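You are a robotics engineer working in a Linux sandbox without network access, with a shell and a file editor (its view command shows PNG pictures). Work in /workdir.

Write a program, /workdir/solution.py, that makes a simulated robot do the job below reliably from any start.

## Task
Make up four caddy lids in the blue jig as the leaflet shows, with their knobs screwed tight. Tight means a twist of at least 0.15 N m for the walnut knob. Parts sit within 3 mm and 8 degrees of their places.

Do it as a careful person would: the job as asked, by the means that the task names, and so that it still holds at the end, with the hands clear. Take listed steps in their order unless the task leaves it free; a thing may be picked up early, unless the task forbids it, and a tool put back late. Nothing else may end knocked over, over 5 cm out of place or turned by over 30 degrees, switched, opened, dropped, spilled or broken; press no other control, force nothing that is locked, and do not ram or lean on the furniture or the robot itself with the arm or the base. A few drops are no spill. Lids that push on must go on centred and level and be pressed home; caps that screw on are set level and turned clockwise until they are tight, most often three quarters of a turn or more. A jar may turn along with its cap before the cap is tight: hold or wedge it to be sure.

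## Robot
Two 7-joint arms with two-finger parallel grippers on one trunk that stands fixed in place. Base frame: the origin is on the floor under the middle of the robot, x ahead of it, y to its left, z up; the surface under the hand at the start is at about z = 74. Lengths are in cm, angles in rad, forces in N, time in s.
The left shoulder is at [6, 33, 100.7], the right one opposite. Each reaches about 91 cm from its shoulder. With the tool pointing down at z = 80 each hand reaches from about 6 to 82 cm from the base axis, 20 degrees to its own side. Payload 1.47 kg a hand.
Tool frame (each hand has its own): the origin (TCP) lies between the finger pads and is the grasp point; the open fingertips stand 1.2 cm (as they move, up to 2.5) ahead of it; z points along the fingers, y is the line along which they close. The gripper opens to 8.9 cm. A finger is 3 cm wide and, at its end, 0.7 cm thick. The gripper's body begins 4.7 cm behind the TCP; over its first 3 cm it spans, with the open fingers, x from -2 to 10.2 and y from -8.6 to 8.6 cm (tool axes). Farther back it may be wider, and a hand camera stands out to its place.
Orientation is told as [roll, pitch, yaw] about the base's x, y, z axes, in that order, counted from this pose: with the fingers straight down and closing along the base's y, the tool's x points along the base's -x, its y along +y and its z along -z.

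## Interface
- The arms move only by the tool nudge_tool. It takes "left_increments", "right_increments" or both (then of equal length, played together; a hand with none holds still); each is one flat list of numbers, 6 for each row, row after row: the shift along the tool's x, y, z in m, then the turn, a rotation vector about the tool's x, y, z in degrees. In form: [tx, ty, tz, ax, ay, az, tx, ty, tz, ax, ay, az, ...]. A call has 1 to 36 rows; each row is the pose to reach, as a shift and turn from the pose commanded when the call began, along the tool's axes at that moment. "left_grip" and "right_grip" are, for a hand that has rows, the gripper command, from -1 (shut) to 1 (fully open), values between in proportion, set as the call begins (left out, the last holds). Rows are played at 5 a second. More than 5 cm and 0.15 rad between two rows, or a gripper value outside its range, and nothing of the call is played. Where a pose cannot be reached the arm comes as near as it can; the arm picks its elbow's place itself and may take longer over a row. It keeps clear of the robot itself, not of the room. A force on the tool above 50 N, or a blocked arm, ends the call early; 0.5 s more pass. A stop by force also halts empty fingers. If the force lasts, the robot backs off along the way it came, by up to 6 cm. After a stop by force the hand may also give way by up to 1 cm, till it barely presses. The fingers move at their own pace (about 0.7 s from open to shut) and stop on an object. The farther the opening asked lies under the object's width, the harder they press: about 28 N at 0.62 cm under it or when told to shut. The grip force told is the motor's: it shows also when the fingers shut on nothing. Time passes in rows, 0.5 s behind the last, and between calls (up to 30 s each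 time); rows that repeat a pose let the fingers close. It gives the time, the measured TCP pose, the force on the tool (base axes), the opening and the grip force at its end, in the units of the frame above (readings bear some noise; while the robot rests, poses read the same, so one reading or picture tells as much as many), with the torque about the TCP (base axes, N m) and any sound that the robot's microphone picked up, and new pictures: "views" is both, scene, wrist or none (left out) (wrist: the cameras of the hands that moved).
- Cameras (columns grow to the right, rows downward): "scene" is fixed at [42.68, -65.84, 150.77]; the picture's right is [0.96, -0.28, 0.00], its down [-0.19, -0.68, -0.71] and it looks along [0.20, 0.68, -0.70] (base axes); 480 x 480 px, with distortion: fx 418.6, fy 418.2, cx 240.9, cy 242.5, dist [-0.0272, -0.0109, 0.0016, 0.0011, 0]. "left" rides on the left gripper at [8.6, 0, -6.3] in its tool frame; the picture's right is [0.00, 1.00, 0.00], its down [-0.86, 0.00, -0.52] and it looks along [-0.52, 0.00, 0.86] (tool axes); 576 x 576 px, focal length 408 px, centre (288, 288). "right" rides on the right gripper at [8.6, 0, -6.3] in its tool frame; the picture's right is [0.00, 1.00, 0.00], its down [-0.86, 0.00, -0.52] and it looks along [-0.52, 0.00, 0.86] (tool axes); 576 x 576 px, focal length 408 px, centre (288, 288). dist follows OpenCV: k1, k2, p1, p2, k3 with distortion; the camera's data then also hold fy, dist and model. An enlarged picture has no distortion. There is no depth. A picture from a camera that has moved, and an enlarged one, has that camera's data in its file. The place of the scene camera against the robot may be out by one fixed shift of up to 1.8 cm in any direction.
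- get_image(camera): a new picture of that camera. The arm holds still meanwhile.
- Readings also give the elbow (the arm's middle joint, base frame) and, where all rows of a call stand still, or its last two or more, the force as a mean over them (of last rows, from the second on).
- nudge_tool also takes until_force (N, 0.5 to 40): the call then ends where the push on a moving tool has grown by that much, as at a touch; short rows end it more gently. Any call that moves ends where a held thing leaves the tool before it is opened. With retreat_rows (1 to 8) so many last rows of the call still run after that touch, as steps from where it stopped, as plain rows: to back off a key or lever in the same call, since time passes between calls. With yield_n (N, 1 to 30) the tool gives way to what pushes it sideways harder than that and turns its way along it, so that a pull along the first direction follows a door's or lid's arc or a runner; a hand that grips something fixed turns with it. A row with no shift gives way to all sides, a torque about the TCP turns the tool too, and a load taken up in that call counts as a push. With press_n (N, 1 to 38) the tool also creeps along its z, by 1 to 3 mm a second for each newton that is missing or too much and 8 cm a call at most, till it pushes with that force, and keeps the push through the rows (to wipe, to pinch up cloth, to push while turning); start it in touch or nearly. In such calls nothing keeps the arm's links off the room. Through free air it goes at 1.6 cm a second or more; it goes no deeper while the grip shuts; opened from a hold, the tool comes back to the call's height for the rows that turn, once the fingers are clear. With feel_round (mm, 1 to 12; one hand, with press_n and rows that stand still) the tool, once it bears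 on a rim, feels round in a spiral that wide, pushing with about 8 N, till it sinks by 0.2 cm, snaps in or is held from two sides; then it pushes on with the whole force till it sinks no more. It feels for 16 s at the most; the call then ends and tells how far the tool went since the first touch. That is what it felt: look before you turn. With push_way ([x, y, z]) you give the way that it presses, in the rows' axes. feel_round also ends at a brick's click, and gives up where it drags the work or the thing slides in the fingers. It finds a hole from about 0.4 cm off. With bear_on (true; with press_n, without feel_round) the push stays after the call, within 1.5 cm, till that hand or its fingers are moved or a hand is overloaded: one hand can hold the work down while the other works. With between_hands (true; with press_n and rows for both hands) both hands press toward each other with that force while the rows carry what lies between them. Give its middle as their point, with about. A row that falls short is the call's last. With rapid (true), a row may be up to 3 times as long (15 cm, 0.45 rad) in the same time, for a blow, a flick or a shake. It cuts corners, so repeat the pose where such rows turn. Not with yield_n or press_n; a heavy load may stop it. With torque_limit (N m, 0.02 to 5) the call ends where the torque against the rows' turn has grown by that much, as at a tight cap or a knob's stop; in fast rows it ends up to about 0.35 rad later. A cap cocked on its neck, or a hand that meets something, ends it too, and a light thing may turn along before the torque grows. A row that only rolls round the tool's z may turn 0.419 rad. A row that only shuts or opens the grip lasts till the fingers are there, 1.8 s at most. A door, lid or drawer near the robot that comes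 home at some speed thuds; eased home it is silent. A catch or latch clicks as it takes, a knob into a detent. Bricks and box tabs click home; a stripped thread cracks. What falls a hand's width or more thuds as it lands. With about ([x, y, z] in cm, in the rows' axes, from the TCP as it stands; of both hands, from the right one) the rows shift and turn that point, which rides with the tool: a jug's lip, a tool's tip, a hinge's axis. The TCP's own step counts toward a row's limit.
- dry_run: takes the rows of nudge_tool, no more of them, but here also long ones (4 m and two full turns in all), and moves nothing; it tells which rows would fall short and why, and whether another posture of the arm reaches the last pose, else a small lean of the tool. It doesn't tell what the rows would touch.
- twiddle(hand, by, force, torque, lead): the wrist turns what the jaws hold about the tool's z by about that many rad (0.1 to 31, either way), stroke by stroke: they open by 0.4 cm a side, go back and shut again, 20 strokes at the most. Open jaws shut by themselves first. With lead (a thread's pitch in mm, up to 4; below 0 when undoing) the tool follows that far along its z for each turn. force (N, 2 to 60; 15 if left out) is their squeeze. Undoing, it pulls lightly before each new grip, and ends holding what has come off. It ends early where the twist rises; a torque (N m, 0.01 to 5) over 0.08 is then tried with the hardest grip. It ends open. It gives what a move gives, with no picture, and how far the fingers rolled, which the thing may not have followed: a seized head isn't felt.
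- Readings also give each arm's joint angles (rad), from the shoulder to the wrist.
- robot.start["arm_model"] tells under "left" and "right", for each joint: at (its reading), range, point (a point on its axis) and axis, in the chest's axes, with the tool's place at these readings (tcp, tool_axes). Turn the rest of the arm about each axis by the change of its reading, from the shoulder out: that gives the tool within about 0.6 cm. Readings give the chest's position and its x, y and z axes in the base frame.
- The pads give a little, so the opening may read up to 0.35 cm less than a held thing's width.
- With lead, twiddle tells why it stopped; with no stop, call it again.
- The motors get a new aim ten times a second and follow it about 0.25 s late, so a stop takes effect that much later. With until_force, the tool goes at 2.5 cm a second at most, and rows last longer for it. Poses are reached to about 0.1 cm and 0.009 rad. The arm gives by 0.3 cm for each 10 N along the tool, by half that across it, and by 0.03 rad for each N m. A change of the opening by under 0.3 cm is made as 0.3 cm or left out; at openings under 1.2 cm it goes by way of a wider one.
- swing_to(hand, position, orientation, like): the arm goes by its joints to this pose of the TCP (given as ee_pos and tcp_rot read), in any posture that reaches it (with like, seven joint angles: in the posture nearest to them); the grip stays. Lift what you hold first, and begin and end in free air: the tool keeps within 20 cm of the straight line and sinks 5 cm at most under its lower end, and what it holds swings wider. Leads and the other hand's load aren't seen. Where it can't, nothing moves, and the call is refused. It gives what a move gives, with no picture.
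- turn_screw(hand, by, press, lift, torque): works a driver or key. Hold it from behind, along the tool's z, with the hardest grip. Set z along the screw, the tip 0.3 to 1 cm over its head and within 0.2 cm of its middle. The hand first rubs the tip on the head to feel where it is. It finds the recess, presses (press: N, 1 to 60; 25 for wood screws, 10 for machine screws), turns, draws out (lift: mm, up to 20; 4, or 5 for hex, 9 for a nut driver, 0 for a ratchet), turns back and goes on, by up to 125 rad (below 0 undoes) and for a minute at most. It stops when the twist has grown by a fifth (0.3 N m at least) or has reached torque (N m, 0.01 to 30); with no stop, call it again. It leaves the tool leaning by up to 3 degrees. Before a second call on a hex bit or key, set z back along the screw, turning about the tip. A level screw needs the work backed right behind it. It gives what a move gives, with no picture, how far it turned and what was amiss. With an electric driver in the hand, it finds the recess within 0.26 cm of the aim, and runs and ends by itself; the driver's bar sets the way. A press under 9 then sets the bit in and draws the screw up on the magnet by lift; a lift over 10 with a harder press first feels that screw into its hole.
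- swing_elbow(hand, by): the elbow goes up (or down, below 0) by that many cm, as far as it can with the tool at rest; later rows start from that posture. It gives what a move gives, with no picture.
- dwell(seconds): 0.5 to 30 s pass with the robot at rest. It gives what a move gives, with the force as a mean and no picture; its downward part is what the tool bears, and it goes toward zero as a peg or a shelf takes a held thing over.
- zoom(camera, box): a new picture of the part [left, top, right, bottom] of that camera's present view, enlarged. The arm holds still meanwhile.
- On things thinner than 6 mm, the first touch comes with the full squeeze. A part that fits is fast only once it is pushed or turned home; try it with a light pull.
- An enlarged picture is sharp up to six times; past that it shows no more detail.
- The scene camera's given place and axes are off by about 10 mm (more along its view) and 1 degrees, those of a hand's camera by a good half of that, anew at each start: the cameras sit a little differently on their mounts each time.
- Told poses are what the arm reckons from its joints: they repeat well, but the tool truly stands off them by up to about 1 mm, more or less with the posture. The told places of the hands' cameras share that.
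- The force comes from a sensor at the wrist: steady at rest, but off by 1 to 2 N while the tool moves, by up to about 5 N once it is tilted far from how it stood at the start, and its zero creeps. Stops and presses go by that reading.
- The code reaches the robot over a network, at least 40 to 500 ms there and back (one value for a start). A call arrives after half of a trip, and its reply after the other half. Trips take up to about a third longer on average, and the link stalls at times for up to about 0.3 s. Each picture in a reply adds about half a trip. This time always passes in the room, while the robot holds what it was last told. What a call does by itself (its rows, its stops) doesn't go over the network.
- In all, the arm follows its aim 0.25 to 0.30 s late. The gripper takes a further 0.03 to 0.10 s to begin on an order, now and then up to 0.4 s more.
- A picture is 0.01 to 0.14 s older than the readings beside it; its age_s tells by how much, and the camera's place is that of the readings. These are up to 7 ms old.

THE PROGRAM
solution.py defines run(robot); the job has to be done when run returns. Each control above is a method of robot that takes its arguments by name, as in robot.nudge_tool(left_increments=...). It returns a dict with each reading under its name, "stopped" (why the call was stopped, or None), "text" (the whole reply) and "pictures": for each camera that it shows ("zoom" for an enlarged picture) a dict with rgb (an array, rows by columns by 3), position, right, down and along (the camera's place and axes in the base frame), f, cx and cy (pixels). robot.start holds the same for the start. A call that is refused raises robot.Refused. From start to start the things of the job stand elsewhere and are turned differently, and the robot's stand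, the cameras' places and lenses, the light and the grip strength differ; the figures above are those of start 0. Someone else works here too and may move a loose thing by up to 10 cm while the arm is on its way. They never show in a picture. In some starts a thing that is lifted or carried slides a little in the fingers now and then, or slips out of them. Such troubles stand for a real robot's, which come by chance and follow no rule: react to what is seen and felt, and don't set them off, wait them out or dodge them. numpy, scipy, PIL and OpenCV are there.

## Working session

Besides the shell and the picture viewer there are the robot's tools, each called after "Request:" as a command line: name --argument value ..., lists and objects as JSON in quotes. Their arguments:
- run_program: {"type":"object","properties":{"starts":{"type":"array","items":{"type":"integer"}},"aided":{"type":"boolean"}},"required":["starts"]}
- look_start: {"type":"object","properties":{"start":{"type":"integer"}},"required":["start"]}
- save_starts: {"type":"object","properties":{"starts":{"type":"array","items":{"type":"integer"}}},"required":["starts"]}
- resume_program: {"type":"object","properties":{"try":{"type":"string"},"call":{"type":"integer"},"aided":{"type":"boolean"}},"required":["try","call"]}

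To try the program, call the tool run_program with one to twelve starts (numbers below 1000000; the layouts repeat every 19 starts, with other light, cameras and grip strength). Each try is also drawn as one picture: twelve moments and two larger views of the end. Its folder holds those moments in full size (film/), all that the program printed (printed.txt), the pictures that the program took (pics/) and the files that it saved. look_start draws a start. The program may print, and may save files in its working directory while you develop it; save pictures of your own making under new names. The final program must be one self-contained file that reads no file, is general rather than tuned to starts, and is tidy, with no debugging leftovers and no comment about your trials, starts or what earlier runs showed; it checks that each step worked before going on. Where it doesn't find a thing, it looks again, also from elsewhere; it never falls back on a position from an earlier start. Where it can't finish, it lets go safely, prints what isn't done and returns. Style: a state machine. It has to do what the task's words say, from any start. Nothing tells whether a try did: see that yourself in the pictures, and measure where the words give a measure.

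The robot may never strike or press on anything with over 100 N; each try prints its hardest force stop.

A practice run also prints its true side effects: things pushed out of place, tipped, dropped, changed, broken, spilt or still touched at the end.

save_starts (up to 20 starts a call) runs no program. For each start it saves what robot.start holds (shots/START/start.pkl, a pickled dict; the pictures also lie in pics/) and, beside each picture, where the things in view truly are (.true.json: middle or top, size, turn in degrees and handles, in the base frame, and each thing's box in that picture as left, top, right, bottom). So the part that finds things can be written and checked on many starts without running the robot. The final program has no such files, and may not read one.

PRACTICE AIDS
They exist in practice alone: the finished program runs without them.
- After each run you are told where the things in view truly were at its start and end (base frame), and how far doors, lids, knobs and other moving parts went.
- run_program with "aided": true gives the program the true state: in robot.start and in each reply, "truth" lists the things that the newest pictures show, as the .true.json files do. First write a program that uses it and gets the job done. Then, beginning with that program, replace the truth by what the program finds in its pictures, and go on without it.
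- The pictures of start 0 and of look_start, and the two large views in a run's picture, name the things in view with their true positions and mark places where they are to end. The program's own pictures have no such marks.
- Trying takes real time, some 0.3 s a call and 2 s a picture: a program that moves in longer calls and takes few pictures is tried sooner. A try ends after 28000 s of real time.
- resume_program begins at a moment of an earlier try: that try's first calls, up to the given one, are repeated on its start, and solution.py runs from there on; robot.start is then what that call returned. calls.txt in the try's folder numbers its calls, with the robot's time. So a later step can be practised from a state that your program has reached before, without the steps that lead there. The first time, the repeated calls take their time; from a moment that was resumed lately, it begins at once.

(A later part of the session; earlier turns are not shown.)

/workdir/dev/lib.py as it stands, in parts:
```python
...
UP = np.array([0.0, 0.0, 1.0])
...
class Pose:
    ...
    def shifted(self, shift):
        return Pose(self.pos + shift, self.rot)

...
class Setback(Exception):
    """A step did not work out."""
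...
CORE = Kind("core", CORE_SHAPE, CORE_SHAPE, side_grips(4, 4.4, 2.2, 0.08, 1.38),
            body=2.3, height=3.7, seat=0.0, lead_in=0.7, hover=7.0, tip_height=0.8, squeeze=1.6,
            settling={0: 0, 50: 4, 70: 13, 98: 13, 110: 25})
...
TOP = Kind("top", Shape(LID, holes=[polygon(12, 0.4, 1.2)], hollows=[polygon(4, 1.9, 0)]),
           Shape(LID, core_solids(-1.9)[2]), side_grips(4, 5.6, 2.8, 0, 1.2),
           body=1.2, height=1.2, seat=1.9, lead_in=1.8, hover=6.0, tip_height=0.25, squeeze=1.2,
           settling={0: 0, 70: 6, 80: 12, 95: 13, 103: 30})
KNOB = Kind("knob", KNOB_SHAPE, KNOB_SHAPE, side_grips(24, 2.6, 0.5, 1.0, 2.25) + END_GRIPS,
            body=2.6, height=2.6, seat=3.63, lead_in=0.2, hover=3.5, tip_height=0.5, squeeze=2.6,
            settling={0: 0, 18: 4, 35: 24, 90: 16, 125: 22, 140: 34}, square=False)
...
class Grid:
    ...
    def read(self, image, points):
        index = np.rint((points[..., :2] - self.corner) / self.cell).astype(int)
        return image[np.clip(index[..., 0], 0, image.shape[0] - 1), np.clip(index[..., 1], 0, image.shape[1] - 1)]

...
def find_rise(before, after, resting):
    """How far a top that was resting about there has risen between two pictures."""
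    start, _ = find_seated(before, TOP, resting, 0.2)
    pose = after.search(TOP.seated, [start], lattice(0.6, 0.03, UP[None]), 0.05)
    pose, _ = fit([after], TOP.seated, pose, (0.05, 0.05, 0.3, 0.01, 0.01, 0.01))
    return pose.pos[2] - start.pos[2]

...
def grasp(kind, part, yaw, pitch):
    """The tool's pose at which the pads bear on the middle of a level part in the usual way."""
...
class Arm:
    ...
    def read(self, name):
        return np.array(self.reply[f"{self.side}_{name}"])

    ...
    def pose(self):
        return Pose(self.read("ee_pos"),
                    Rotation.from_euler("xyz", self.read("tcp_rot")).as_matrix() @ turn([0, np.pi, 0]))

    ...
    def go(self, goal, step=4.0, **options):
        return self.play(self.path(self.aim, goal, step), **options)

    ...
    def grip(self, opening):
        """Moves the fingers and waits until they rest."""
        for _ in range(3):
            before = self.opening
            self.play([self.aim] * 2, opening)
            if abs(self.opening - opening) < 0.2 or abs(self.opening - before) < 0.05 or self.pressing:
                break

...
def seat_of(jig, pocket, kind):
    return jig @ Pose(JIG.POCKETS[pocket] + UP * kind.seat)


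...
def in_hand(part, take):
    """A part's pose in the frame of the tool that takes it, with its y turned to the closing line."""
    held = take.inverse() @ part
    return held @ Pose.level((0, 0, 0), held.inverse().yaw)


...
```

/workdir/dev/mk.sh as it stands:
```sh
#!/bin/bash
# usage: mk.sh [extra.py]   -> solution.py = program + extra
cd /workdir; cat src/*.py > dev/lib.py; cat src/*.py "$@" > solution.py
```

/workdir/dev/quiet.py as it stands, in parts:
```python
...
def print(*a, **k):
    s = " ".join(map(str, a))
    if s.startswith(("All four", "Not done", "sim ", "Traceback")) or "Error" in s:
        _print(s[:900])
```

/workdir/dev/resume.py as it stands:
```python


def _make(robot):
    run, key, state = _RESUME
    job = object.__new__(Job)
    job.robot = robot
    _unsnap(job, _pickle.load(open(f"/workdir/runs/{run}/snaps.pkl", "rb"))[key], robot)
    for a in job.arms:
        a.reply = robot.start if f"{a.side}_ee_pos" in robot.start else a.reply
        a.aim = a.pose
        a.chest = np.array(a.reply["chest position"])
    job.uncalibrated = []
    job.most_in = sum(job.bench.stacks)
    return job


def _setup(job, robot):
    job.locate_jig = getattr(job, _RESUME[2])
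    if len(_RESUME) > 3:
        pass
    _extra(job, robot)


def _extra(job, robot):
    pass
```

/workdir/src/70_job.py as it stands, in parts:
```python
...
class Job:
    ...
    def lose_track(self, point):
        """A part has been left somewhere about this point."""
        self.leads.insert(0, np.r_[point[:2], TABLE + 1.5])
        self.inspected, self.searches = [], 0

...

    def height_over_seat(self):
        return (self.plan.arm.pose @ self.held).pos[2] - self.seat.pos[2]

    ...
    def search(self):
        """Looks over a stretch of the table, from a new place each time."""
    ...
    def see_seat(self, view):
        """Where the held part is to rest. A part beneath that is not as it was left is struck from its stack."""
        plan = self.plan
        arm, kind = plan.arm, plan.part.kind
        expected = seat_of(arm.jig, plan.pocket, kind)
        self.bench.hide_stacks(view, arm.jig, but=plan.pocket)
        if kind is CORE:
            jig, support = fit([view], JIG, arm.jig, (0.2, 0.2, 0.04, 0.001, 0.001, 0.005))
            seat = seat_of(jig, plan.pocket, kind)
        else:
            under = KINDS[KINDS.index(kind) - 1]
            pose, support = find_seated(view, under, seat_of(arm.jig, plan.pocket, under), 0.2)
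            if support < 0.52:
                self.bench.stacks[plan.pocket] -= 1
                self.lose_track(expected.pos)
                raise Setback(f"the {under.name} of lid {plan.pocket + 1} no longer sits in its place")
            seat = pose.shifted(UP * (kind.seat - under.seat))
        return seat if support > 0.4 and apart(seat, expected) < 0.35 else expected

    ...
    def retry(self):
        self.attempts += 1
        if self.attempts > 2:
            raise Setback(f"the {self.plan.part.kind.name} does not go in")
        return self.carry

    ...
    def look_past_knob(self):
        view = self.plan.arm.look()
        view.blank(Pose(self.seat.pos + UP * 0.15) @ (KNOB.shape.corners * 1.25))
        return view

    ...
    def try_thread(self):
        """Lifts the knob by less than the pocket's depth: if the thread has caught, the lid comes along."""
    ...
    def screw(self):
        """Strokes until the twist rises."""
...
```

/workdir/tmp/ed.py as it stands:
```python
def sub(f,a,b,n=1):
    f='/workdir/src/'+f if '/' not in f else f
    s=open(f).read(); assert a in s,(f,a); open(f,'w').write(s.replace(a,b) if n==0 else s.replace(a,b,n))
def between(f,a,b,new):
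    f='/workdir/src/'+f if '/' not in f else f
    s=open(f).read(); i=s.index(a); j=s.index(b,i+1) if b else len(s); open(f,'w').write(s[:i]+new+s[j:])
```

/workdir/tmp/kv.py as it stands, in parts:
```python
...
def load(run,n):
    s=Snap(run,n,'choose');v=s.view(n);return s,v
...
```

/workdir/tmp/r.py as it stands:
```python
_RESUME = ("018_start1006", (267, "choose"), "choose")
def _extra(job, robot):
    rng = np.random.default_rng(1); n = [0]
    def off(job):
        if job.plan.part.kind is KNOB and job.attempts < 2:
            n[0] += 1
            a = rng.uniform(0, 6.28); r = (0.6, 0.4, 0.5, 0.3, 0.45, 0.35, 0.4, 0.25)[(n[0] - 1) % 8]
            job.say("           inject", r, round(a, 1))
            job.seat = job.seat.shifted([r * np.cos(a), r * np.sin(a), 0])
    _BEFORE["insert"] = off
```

```bash
cd /workdir; PYTHONPATH=tmp:$PYTHONPATH python - <<'E'
from ed import *
between('70_job.py','    def try_thread(self):','    def screw(self):','''    def try_thread(self):
        """Lifts the knob in small steps. If the thread has caught, the lid comes along and is set back at once."""
        plan = self.plan
        arm, resting = plan.arm, seat_of(plan.arm.jig, plan.pocket, TOP)
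        start, before = arm.pose, self.look_past_knob()
        for _ in range(10):
            arm.go(arm.aim.shifted(UP * 0.12))
            lift = arm.pose.pos[2] - start.pos[2]
            if lift > 0.12 and find_rise(before, self.look_past_knob(), resting) > 0.11:
                self.held = None
                arm.go(arm.aim.shifted(-UP * lift), 0.15)
                arm.grip(KNOB.width + 1.2)
                arm.go(grasp(KNOB, self.seat, arm.aim.yaw, plan.pitch))
                return self.screw
            if lift > 0.45:
                break
        self.held = self.held or in_hand(self.seat, start)
        return self.retry

''')
E
echo '_RESUME = ("013_start11", (962, "choose"), "choose")' > tmp/r.py; dev/mk.sh dev/wrap.py dev/resume.py tmp/r.py; python - <<'E'
import pickle
s=pickle.load(open('/workdir/runs/013_start11/snaps.pkl','rb'));print([k for k in s if 950<k[0]<970])
import zlib
d=pickle.loads(zlib.decompress(s[962,'choose']));print(list(d)); print(list(d['arms'][0][3]), list(d['bench'][3]))
E
grep -n "self\.[a-z_]* *=\|self\.[a-z_]*, .*= " src/70_job.py | sed -n 1,14p | cut -c1-100
```

```text
[(962, 'choose')]
['arms', 'bench', 'planner', 'plan', 'busy', 'held', 'seat', 'leads', 'inspected', 'twists', 'idle_twist', 'fruitless', 'searches', 'attempts', '_n']
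['robot', 'side', 'sign', 'model', 'shoulder', 'span', 'reply', 'aim', 'wrist_back', 'wrist_aside', 'mount', 'bench', 'jig'] ['jig', 'loose', 'stacks', 'rails', 'rail_yaw', 'bare', 'low', 'surface', 'from_leaflet', 'from_others']
19:        self.robot = robot
20:        self.arms = [Arm(robot, side) for side in ("right", "left")]
21:        self.bench = self.planner = self.plan = None
22:        self.uncalibrated = []      # the arms whose camera's mount is still to be found
23:        self.busy = None            # the arm that is over the table
24:        self.held = None            # the held part's pose in the tool's frame
25:        self.seat = None            # where the held part is to come to rest
26:        self.leads = []             # points that call for a close look
27:        self.inspected = []         # points that have had one since a part was last lost
28:        self.twists = {}            # by pocket, the twist that its knob was seen to bear
29:        self.idle_twist = 0.0       # what the wrist reads with the fingers open
30:        self.most_in = 0            # the most parts that the jig has held so far
31:        self.fruitless = self.searches = self.attempts = 0
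81:            self.busy = arm
```

Request:
resume_program --try "013_start11" --call 962

```text
start 11: the program ran to its end; ended at 2129 s after 348 calls; force stops 0; side effects: none; picture: runs/021_start11/film.png
truly, at the start (base frame, cm): lid core middle [42.2, -2.8, 75.8], turned -96.0 degrees; lid seal middle [61.5, 13.6, 75.7], turned -98.0 degrees; bamboo top middle [53.2, -44.7, 74.6], turned -176.0 degrees; lid core middle [51.0, 23.0, 75.8], turned -130.0 degrees; lid seal middle [60.2, 4.6, 75.7], turned -98.0 degrees; bamboo top middle [55.7, -35.9, 74.6], turned -159.0 degrees; lid core middle [51.2, 13.5, 75.8], turned 166.0 degrees; lid seal middle [69.4, 12.4, 75.7], turned -98.0 degrees; bamboo top middle [73.3, -50.9, 74.6], turned 57.0 degrees; lid core middle [69.7, 28.3, 75.8], turned 125.0 degrees; lid seal middle [68.1, 3.5, 75.7], turned -98.0 degrees; bamboo top middle [61.1, -57.7, 74.6], turned -2.0 degrees; walnut knob middle [75.9, -15.0, 75.3], turned -37.0 degrees; walnut knob middle [41.4, -10.6, 75.3], turned 141.0 degrees; walnut knob middle [43.6, -21.7, 75.3], turned 61.0 degrees; walnut knob middle [46.5, -49.1, 75.3], turned -118.0 degrees
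truly, at the end (base frame, cm): lid core middle [53.2, -18.8, 76.6], turned -91.0 degrees; lid seal middle [53.2, -9.2, 76.4], turned -2.0 degrees; bamboo top middle [53.2, -9.2, 77.3], turned -92.0 degrees; lid core middle [62.8, -9.2, 76.6], turned -91.0 degrees; lid seal middle [62.8, -18.8, 76.4], turned -92.0 degrees; bamboo top middle [62.8, -18.9, 77.3], turned 178.0 degrees; lid core middle [62.8, -18.8, 76.6], turned 179.0 degrees; lid seal middle [53.2, -18.8, 76.4], turned -92.0 degrees; bamboo top middle [62.8, -9.2, 77.3], turned 89.0 degrees; lid core middle [53.2, -9.2, 76.6], turned 89.0 degrees; bamboo top middle [53.2, -18.8, 77.3], turned -2.0 degrees; walnut knob middle [53.2, -9.2, 79.2], turned 127.0 degrees; walnut knob middle [53.2, -18.8, 79.2], turned -64.0 degrees; walnut knob middle [62.8, -9.2, 79.2], turned -140.0 degrees; walnut knob middle [62.8, -18.8, 79.2], turned -62.0 degrees
align: the top of lid 3 no longer sits in its place
align: the seal of lid 3 no longer sits in its place
align: the core of lid 3 no longer sits in its place
All four lids are made up and tight.
The knob of lid 1 bore 0.209 N m.
The knob of lid 2 bore 0.198 N m.
The knob of lid 3 bore 0.195 N m.
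The knob of lid 4 bore 0.210 N m.
sim 2129 s, real 627 s, 348 calls, dir/runs/021_start11
```

```bash
cd /workdir; grep -v " carry\| approach\| take\| screw\|start_thread\|try_thread" runs/021_start11/trace.txt | cut -c1-140 | head -70
```

```text
     0 #0-0 choose knob [ 75.85 -14.95  73.99] right cost 1.2 pitch -6 swing 45>57 pocket 2 
           find_held knob [ 0.1  -0.06 -0.04] [-0.14  0.13  0.  ] 0.80
           find_seated top [-0.14 -0.09  0.03] [0.01 0.16 0.42] 0.46
   !! align the top of lid 3 no longer sits in its place
  1599 #9-10 align w 2.56 seat [ 9.62 -9.58 -0.53] 
  1599 #10-10 recover  
           find_held knob [-0.03  0.04 -0.01] [-0.04  0.07  0.  ] 0.86
  1612 #13-19 put_down  
  1622 #19-31 inspect [4, 4, 2, 4] [0, 0, 0, 1] leads [[53.1, -9.2, 75.5]] 
           find_astray at [52.2 -9.1 77.5] -> [52.17 -9.11 77.11] tilt 13 merit 1.39
  1637 #31-43 inspect [4, 4, 2, 4] [0, 0, 1, 1] leads [] cpu 7
  1637 #43-43 choose top ASTRAY [52.17 -9.11 77.11] left cost 2.8 pitch 0 swing 43>43 pocket None 
           find_held top [ 0.02  0.02 -0.02] [ 0.11  0.23 -0.53] 0.98
  1673 #53-59 put_down  
           find_astray at [42.6 -0.4 74.5] -> [42.49 -0.44 74.03] tilt 0 merit 1.47
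  1683 #59-71 inspect [4, 4, 2, 4] [0, 0, 1, 1] leads [] cpu 7
  1683 #71-71 choose top [42.48 -0.45 73.93] right cost 0.1 pitch 0 swing 311>297 pocket 2 
           find_held top [ 0.06 -0.04  0.04] [ 0.17 -0.12  0.14] 1.00
           find_seated seal [-0.29 -0.06 -0.04] [ 0.03 -0.   -0.41] 0.48
   !! align the seal of lid 3 no longer sits in its place
  1713 #85-86 align w 5.6 seat [ 9.62 -9.58  1.2 ] 
  1713 #86-86 recover  
           find_held top [0.   0.02 0.03] [ 0.02 -0.04 -0.05] 1.00
  1726 #88-94 put_down  
  1736 #94-106 inspect [4, 4, 1, 4] [0, 0, 1, 1] leads [[53.1, -9.2, 75.5], [60.6, -30.4, 74.5], [64.2, -42.4, 74.5]] 
           find_astray at [52.2 -9.1 77.5] -> [52.17 -9.12 76.64] tilt 12 merit 0.92
  1750 #106-118 inspect [4, 4, 1, 4] [0, 1, 1, 1] leads [] cpu 6
  1750 #118-118 choose seal ASTRAY [52.17 -9.12 76.64] left cost 4.5 pitch 0 swing 42>42 pocket None cpu 5
           find_held seal [-0.03  0.04 -0.  ] [ 0.1   0.41 -0.5 ] 0.64
  1789 #128-134 put_down  
           find_astray at [42.6 -0.4 74.5] -> [42.46 -0.42 74.12] tilt 2 merit 0.88
  1799 #134-146 inspect [4, 4, 1, 4] [0, 1, 1, 1] leads [] cpu 6
  1799 #146-146 choose seal [42.43 -0.44 74.  ] left cost 0.3 pitch 0 swing 42>41 pocket 2 
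           find_held seal [0.15 0.05 0.08] [-0.07 -0.03 -0.38] 0.82
           find_seated core [0.02 0.03 0.04] [-0.03 -0.13  1.34] 0.50
   !! align the core of lid 3 no longer sits in its place
  1822 #158-159 align w 5.08 seat [ 9.63 -9.61  1.66] 
  1822 #159-159 recover  
           find_held seal [-0.09 -0.   -0.04] [-0.07  0.14 -0.18] 0.75
  1835 #162-168 put_down  
  1845 #168-180 inspect [4, 4, 0, 4] [0, 1, 1, 1] leads [[53.1, -9.2, 75.5]] 
           find_astray at [52.2 -9.1 76.5] -> [51.9  -9.18 75.27] tilt 13 merit 1.62
  1867 #180-194 inspect [4, 4, 0, 4] [1, 1, 1, 1] leads [] cpu 8
  1867 #194-194 choose core ASTRAY [51.9  -9.18 75.27] right cost 3.0 pitch 0 swing 27>58 pocket None 
           find_held core [ 0.09 -0.1  -0.02] [0.26 0.22 0.57] 0.80
  1905 #205-211 put_down  
           find_astray at [ 40.8 -14.8  74.5] -> [ 40.79 -14.69  73.93] tilt 0 merit 1.92
  1915 #211-223 inspect [4, 4, 0, 4] [1, 1, 1, 1] leads [] cpu 8
  1915 #223-223 choose core [ 40.79 -14.66  74.  ] left cost 0.6 pitch 0 swing 295>311 pocket 2 
           find_held core [-0.02  0.03 -0.06] [ 0.11  0.17 -0.51] 0.96
  1944 #234-235 align w 4.4 seat [ 0.06 -0.05 -0.03] 
  1951 #235-237 insert h 0.06 off [ 0.05 -0.04] F [-1.2  0.2  1.3] 
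           find_seated core [0.05 0.01 0.05] [ 0.44 -0.03  0.02] 0.91
  1954 #237-240 release  
  1954 #240-240 choose seal [46.16  4.98 74.  ] left cost 0.2 pitch 0 swing 304>311 pocket 2 
           find_held seal [ 0.03 -0.06  0.  ] [ 0.08  0.12 -0.26] 0.91
           find_seated core [ 0.03 -0.09  0.01] [-0.1  -0.14  0.18] 0.79
  1966 #249-250 align w 5.08 seat [ 0.03 -0.09  0.01] 
  1972 #250-252 insert h 0.00 off [ 0.   -0.05] F [-1.4 -0.5  0.9] 
           find_seated seal [-0.05  0.05  0.06] [ 0.14  0.13 -0.1 ] 0.92
  1975 #252-255 release  
  1975 #255-255 choose top [ 53.43 -32.89  73.91] right cost 1.6 pitch 6 swing 90>27 pocket 2 
           find_held top [ 0.03 -0.07  0.02] [ 0.04 -0.28  0.24] 0.96
           find_seated seal [ 0.1  -0.07  0.02] [ 0.05  0.03 -0.07] 1.00
  1995 #266-267 align w 5.6 seat [ 0.1  -0.07  0.02] 
  2003 #267-269 insert h -0.07 off [ 0.02 -0.02] F [-0.1  0.1  0.2] 
           find_seated top [-0.05  0.03 -0.05] [-0.24  0.14 -0.34] 0.91
  2006 #269-272 release  
  2006 #272-272 choose knob [ 40.6  -23.9   74.01] right cost 0.2 pitch 0 swing 135>147 pocket 2 
           find_held knob [0.04 0.01 0.03] [0.03 0.32 0.  ] 0.83
```

```bash
cd /workdir; PYTHONPATH=tmp:$PYTHONPATH python - <<'E'
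from ed import *
sub('70_job.py','''                self.bench.stacks[plan.pocket] -= 1
                self.lose_track(expected.pos)
''','''                self.doubt(plan.pocket)
''')
sub('70_job.py','''        """Where the held part is to rest. A part beneath that is not as it was left is struck from its stack."""
''','''        """Where the held part is to rest, going by what the picture shows beneath it."""
''')
sub('70_job.py','''        if self.attempts > 2:
            raise Setback(f"the {self.plan.part.kind.name} does not go in")''','''        if self.attempts > 2:
            self.doubt(self.plan.pocket)
            raise Setback(f"the {self.plan.part.kind.name} does not go in")''')
sub('70_job.py','''    def height_over_seat(self):''','''    def doubt(self, pocket):
        """Strikes a stack's uppermost part. A close look will count it in again or have it put in anew."""
        if self.bench.stacks[pocket]:
            self.bench.stacks[pocket] -= 1
            self.lose_track(seat_of(self.bench.jig, pocket, CORE).pos)

    def height_over_seat(self):''')
E
cat > tmp/drops.py <<'E'
import re,glob,numpy as np,pickle
np.set_printoptions(suppress=True,precision=1,linewidth=200)
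for f in sorted(glob.glob('runs/01[238]*/trace.txt')):
    L=open(f).read().split('\n');log=None
    for i,l in enumerate(L):
        if 'is not in the' not in l: continue
        log=log or pickle.load(open(f[:-9]+'log.pkl','rb'))[1]
        k,s=re.search(r'the (\w+) is not in the (\w+)',l).groups()
        a,b=map(int,re.search(r'#(\d+)-(\d+)',L[i+1]).groups())
        r=next(log[j][2] for j in range(b-1,0,-1) if log[j][0]=='nudge_tool')
        nx=next((x for x in L[i:] if ' choose ' in x),None)
        if not nx: print(f[5:-10],k,'never');continue
        p=np.array(nx.split('[')[1].split(']')[0].split(),float);q=np.array(r[s+'_ee_pos'])
        print(f[5:-10],l.split()[1],k,'lost',q,'next',p,'ASTRAY' in nx,'d %.0f'%np.linalg.norm((p-q)[:2]),'t',int(nx.split()[0])-int(L[i+1].split()[0]))
E
python tmp/drops.py | head -50
```

```text
012_start23 carry top lost [ 64.  -16.1  82.2] next [ 64.1 -16.   73.9] False d 0 t 17
012_start23 take knob lost [53.9 29.4 77.1] next [45.1 10.4 74.1] False d 21 t 85
012_start3 take top lost [ 44.6 -21.2  76.5] next [ 46.8 -29.2  73.9] False d 8 t 14
012_start6 take knob lost [ 61.1 -18.3  77. ] next [ 75.3 -31.8  74. ] False d 20 t 15
012_start7 insert core lost [58.3 -4.2 79.6] next [69.7 33.1 74. ] False d 39 t 16
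012_start8 carry top lost [ 63.6 -39.3  83.1] next [ 64.1 -39.9  75.2] True d 1 t 14
012_start8 take top lost [ 72.2 -36.3  76.9] next [ 64.2 -30.9  75.2] True d 10 t 14
012_start9 take knob lost [38.5 -3.6 77. ] next [ 75.6 -32.3  74. ] False d 47 t 19
013_start11 take seal lost [67.9 -0.3 77.7] next [68.   0.5 75. ] True d 1 t 16
013_start11 take seal lost [68.  -0.2 77.7] next [67.8  0.6 75. ] True d 1 t 16
013_start17 take top lost [ 54.8 -27.7  76.4] next [ 50.7 -24.8  73.9] False d 5 t 16
013_start4 take core lost [73.5 13.4 77.2] next [68.  20.4 74.1] False d 9 t 15
018_start1001 insert top lost [58.3 -8.3 79.1] next [56.9 -8.3 77.4] True d 1 t 16
018_start1005 take knob lost [ 63.6 -23.5  77. ] next [ 71.6 -19.   74. ] False d 9 t 16
018_start1007 take knob lost [ 67.6 -18.8  77.2] next [ 71.8 -25.9  74. ] False d 8 t 16
018_start1011 screw knob lost [53.1  1.1 81. ] next [50.2  3.7 79. ] True d 4 t 17
018_start1017 carry top lost [79.  -8.1 82.4] next [79.3 -8.  73.9] False d 0 t 15
```

```bash
cd /workdir; awk '{split($2,a,/[#-]/); if (a[2]>=315) f=1; if (a[2]>=434) f=0; if (f) print}' runs/018_start1011/trace.txt | cut -c1-140 | head -50; grep -h "!!" runs/01[238]*/trace.txt | sed 's/right\|left//; s/^ *//' | cut -c1-70 | sort | uniq -c | sort -rn | head -24
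```

```text
   562 #315-315 choose knob [ 74.24 -17.91  74.  ] right cost 0.3 pitch 0 swing 72>96 pocket 3 cpu 5
   574 #315-318 approach [ 74.33 -17.88  74.03] 
   580 #318-321 take w 2.55 f 28.0 held [0.   0.   2.99] 
   !! carry the right hand was stopped in row 5 (right hand): the held thing left the tool; the commanded pose is now the measured one
   584 #321-324 carry  
   588 #324-326 recover  
           find_astray at [ 70.2 -10.9  77.5] -> [ 72.27 -13.47  75.29] tilt 90 merit 1.21
   603 #326-338 inspect [3, 4, 3, 3] [0, 0, 0, 3] leads [] 
   603 #338-338 choose knob ASTRAY [ 72.27 -13.47  75.29] left cost 9.1 pitch 0 swing 135>53 pocket None 
   623 #338-342 approach [ 72.27 -13.47  75.29] 
   629 #342-345 take w 2.55 f 28.6 held [0.89 0.1  3.49] 
   !! carry the left hand was stopped in row 18 (left hand): the held thing left the tool; the commanded pose is now the measured one
   636 #345-348 carry  
   640 #348-350 recover  
           find_astray at [37.8 -0.1 74.5] -> [37.96  0.01 76.62] tilt 179 merit 1.27
   653 #350-362 inspect [3, 4, 3, 3] [0, 0, 0, 3] leads [] 
   653 #362-362 choose knob ASTRAY [37.96  0.01 76.62] right cost 28.3 pitch 0 swing 315>292 pocket None cpu 11
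   682 #362-369 approach [37.96  0.01 76.62] 
   687 #369-372 take w 2.6 f 27.6 held [-0.52  0.02  0.67] 
   693 #372-375 carry  
           find_held knob [ 0.02 -0.02 -0.09] [ 0.2  -0.92  0.  ] 0.63
   704 #375-381 put_down  
           find_astray at [ 46.5 -18.4  75.5] -> [ 46.4  -16.91  75.26] tilt 88 merit 1.13
   718 #381-393 inspect [3, 4, 3, 3] [0, 0, 0, 3] leads [] 
   718 #393-393 choose knob ASTRAY [ 46.4  -16.91  75.26] right cost 6.9 pitch 0 swing 288>218 pocket None cpu 6
   736 #393-398 approach [ 46.4  -16.91  75.26] 
   742 #398-401 take w 2.55 f 27.7 held [-1.3   0.03  2.76] 
   749 #401-404 carry  
           find_held knob [-0.05 -0.04  0.01] [-0.26  0.01  0.  ] 0.98
   760 #404-410 put_down  
           find_astray at [ 51.6 -27.4  75.5] -> [ 51.65 -27.45  74.03] tilt 2 merit 1.04
   776 #410-424 inspect [3, 4, 3, 3] [0, 0, 0, 3] leads [] 
   776 #424-424 choose knob [ 51.66 -27.42  74.  ] right cost 0.0 pitch 0 swing 37>51 pocket 3 
   787 #424-427 approach [ 51.65 -27.39  74.03] 
   793 #427-430 take w 2.55 f 27.9 held [0.   0.   2.98] 
   799 #430-433 carry  
           find_held knob [-0.14  0.06 -0.  ] [0.16 0.05 0.  ] 0.77
           find_seated top [ 0.16 -0.06 -0.06] [-0.06  0.06 -0.05] 0.95
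   799 #433-434 align w 2.55 seat [ 0.16 -0.06 -0.06] 
     58 !! carry injected drop
     25 !! put_down the place on the table is taken
      9 !! retry the knob does not go in
      5 !! take the knob is not in the  hand
      5 !! approach the  hand did not arrive: the arm fell short
      4 !! take the fingers met something on their way down to the knob
      3 !! take the top is not in the  hand
      3 !! carry the top is not in the  hand
      2 !! take the seal is not in the  hand
      2 !! carry the  hand was stopped in row 5 (right hand): the held thing l
      1 !! take the fingers met something on their way down to the top
      1 !! take the core is not in the  hand
      1 !! search the  hand did not arrive: the arm fell short
      1 !! screw the knob is not in the  hand
      1 !! retry the top does not go in
      1 !! inspect the  hand cannot get there
      1 !! insert the top is not in the  hand
      1 !! insert the core is not in the  hand
      1 !! carry the  hand was stopped in row 6 (right hand): the force on the
      1 !! carry the  hand was stopped in row 18 (left hand): the held thing l
      1 !! carry the  hand was stopped in row 14 (left hand): the held thing l
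      1 !! carry the  hand was stopped in row 13 (left hand): the held thing l
      1 !! carry the  hand was stopped in row 11 (left hand): the held thing l
      1 !! carry the  hand did not arrive: stopped in row 9 (left hand): the h
```

```bash
cd /workdir; dev/mk.sh dev/wrap.py; awk 'length>120' src/*.py | head -3; python -m pyflakes solution.py 2>&1 | head -5; cp -r src tmp/src_v5
```

```text
python3.13: No module named pyflakes
```

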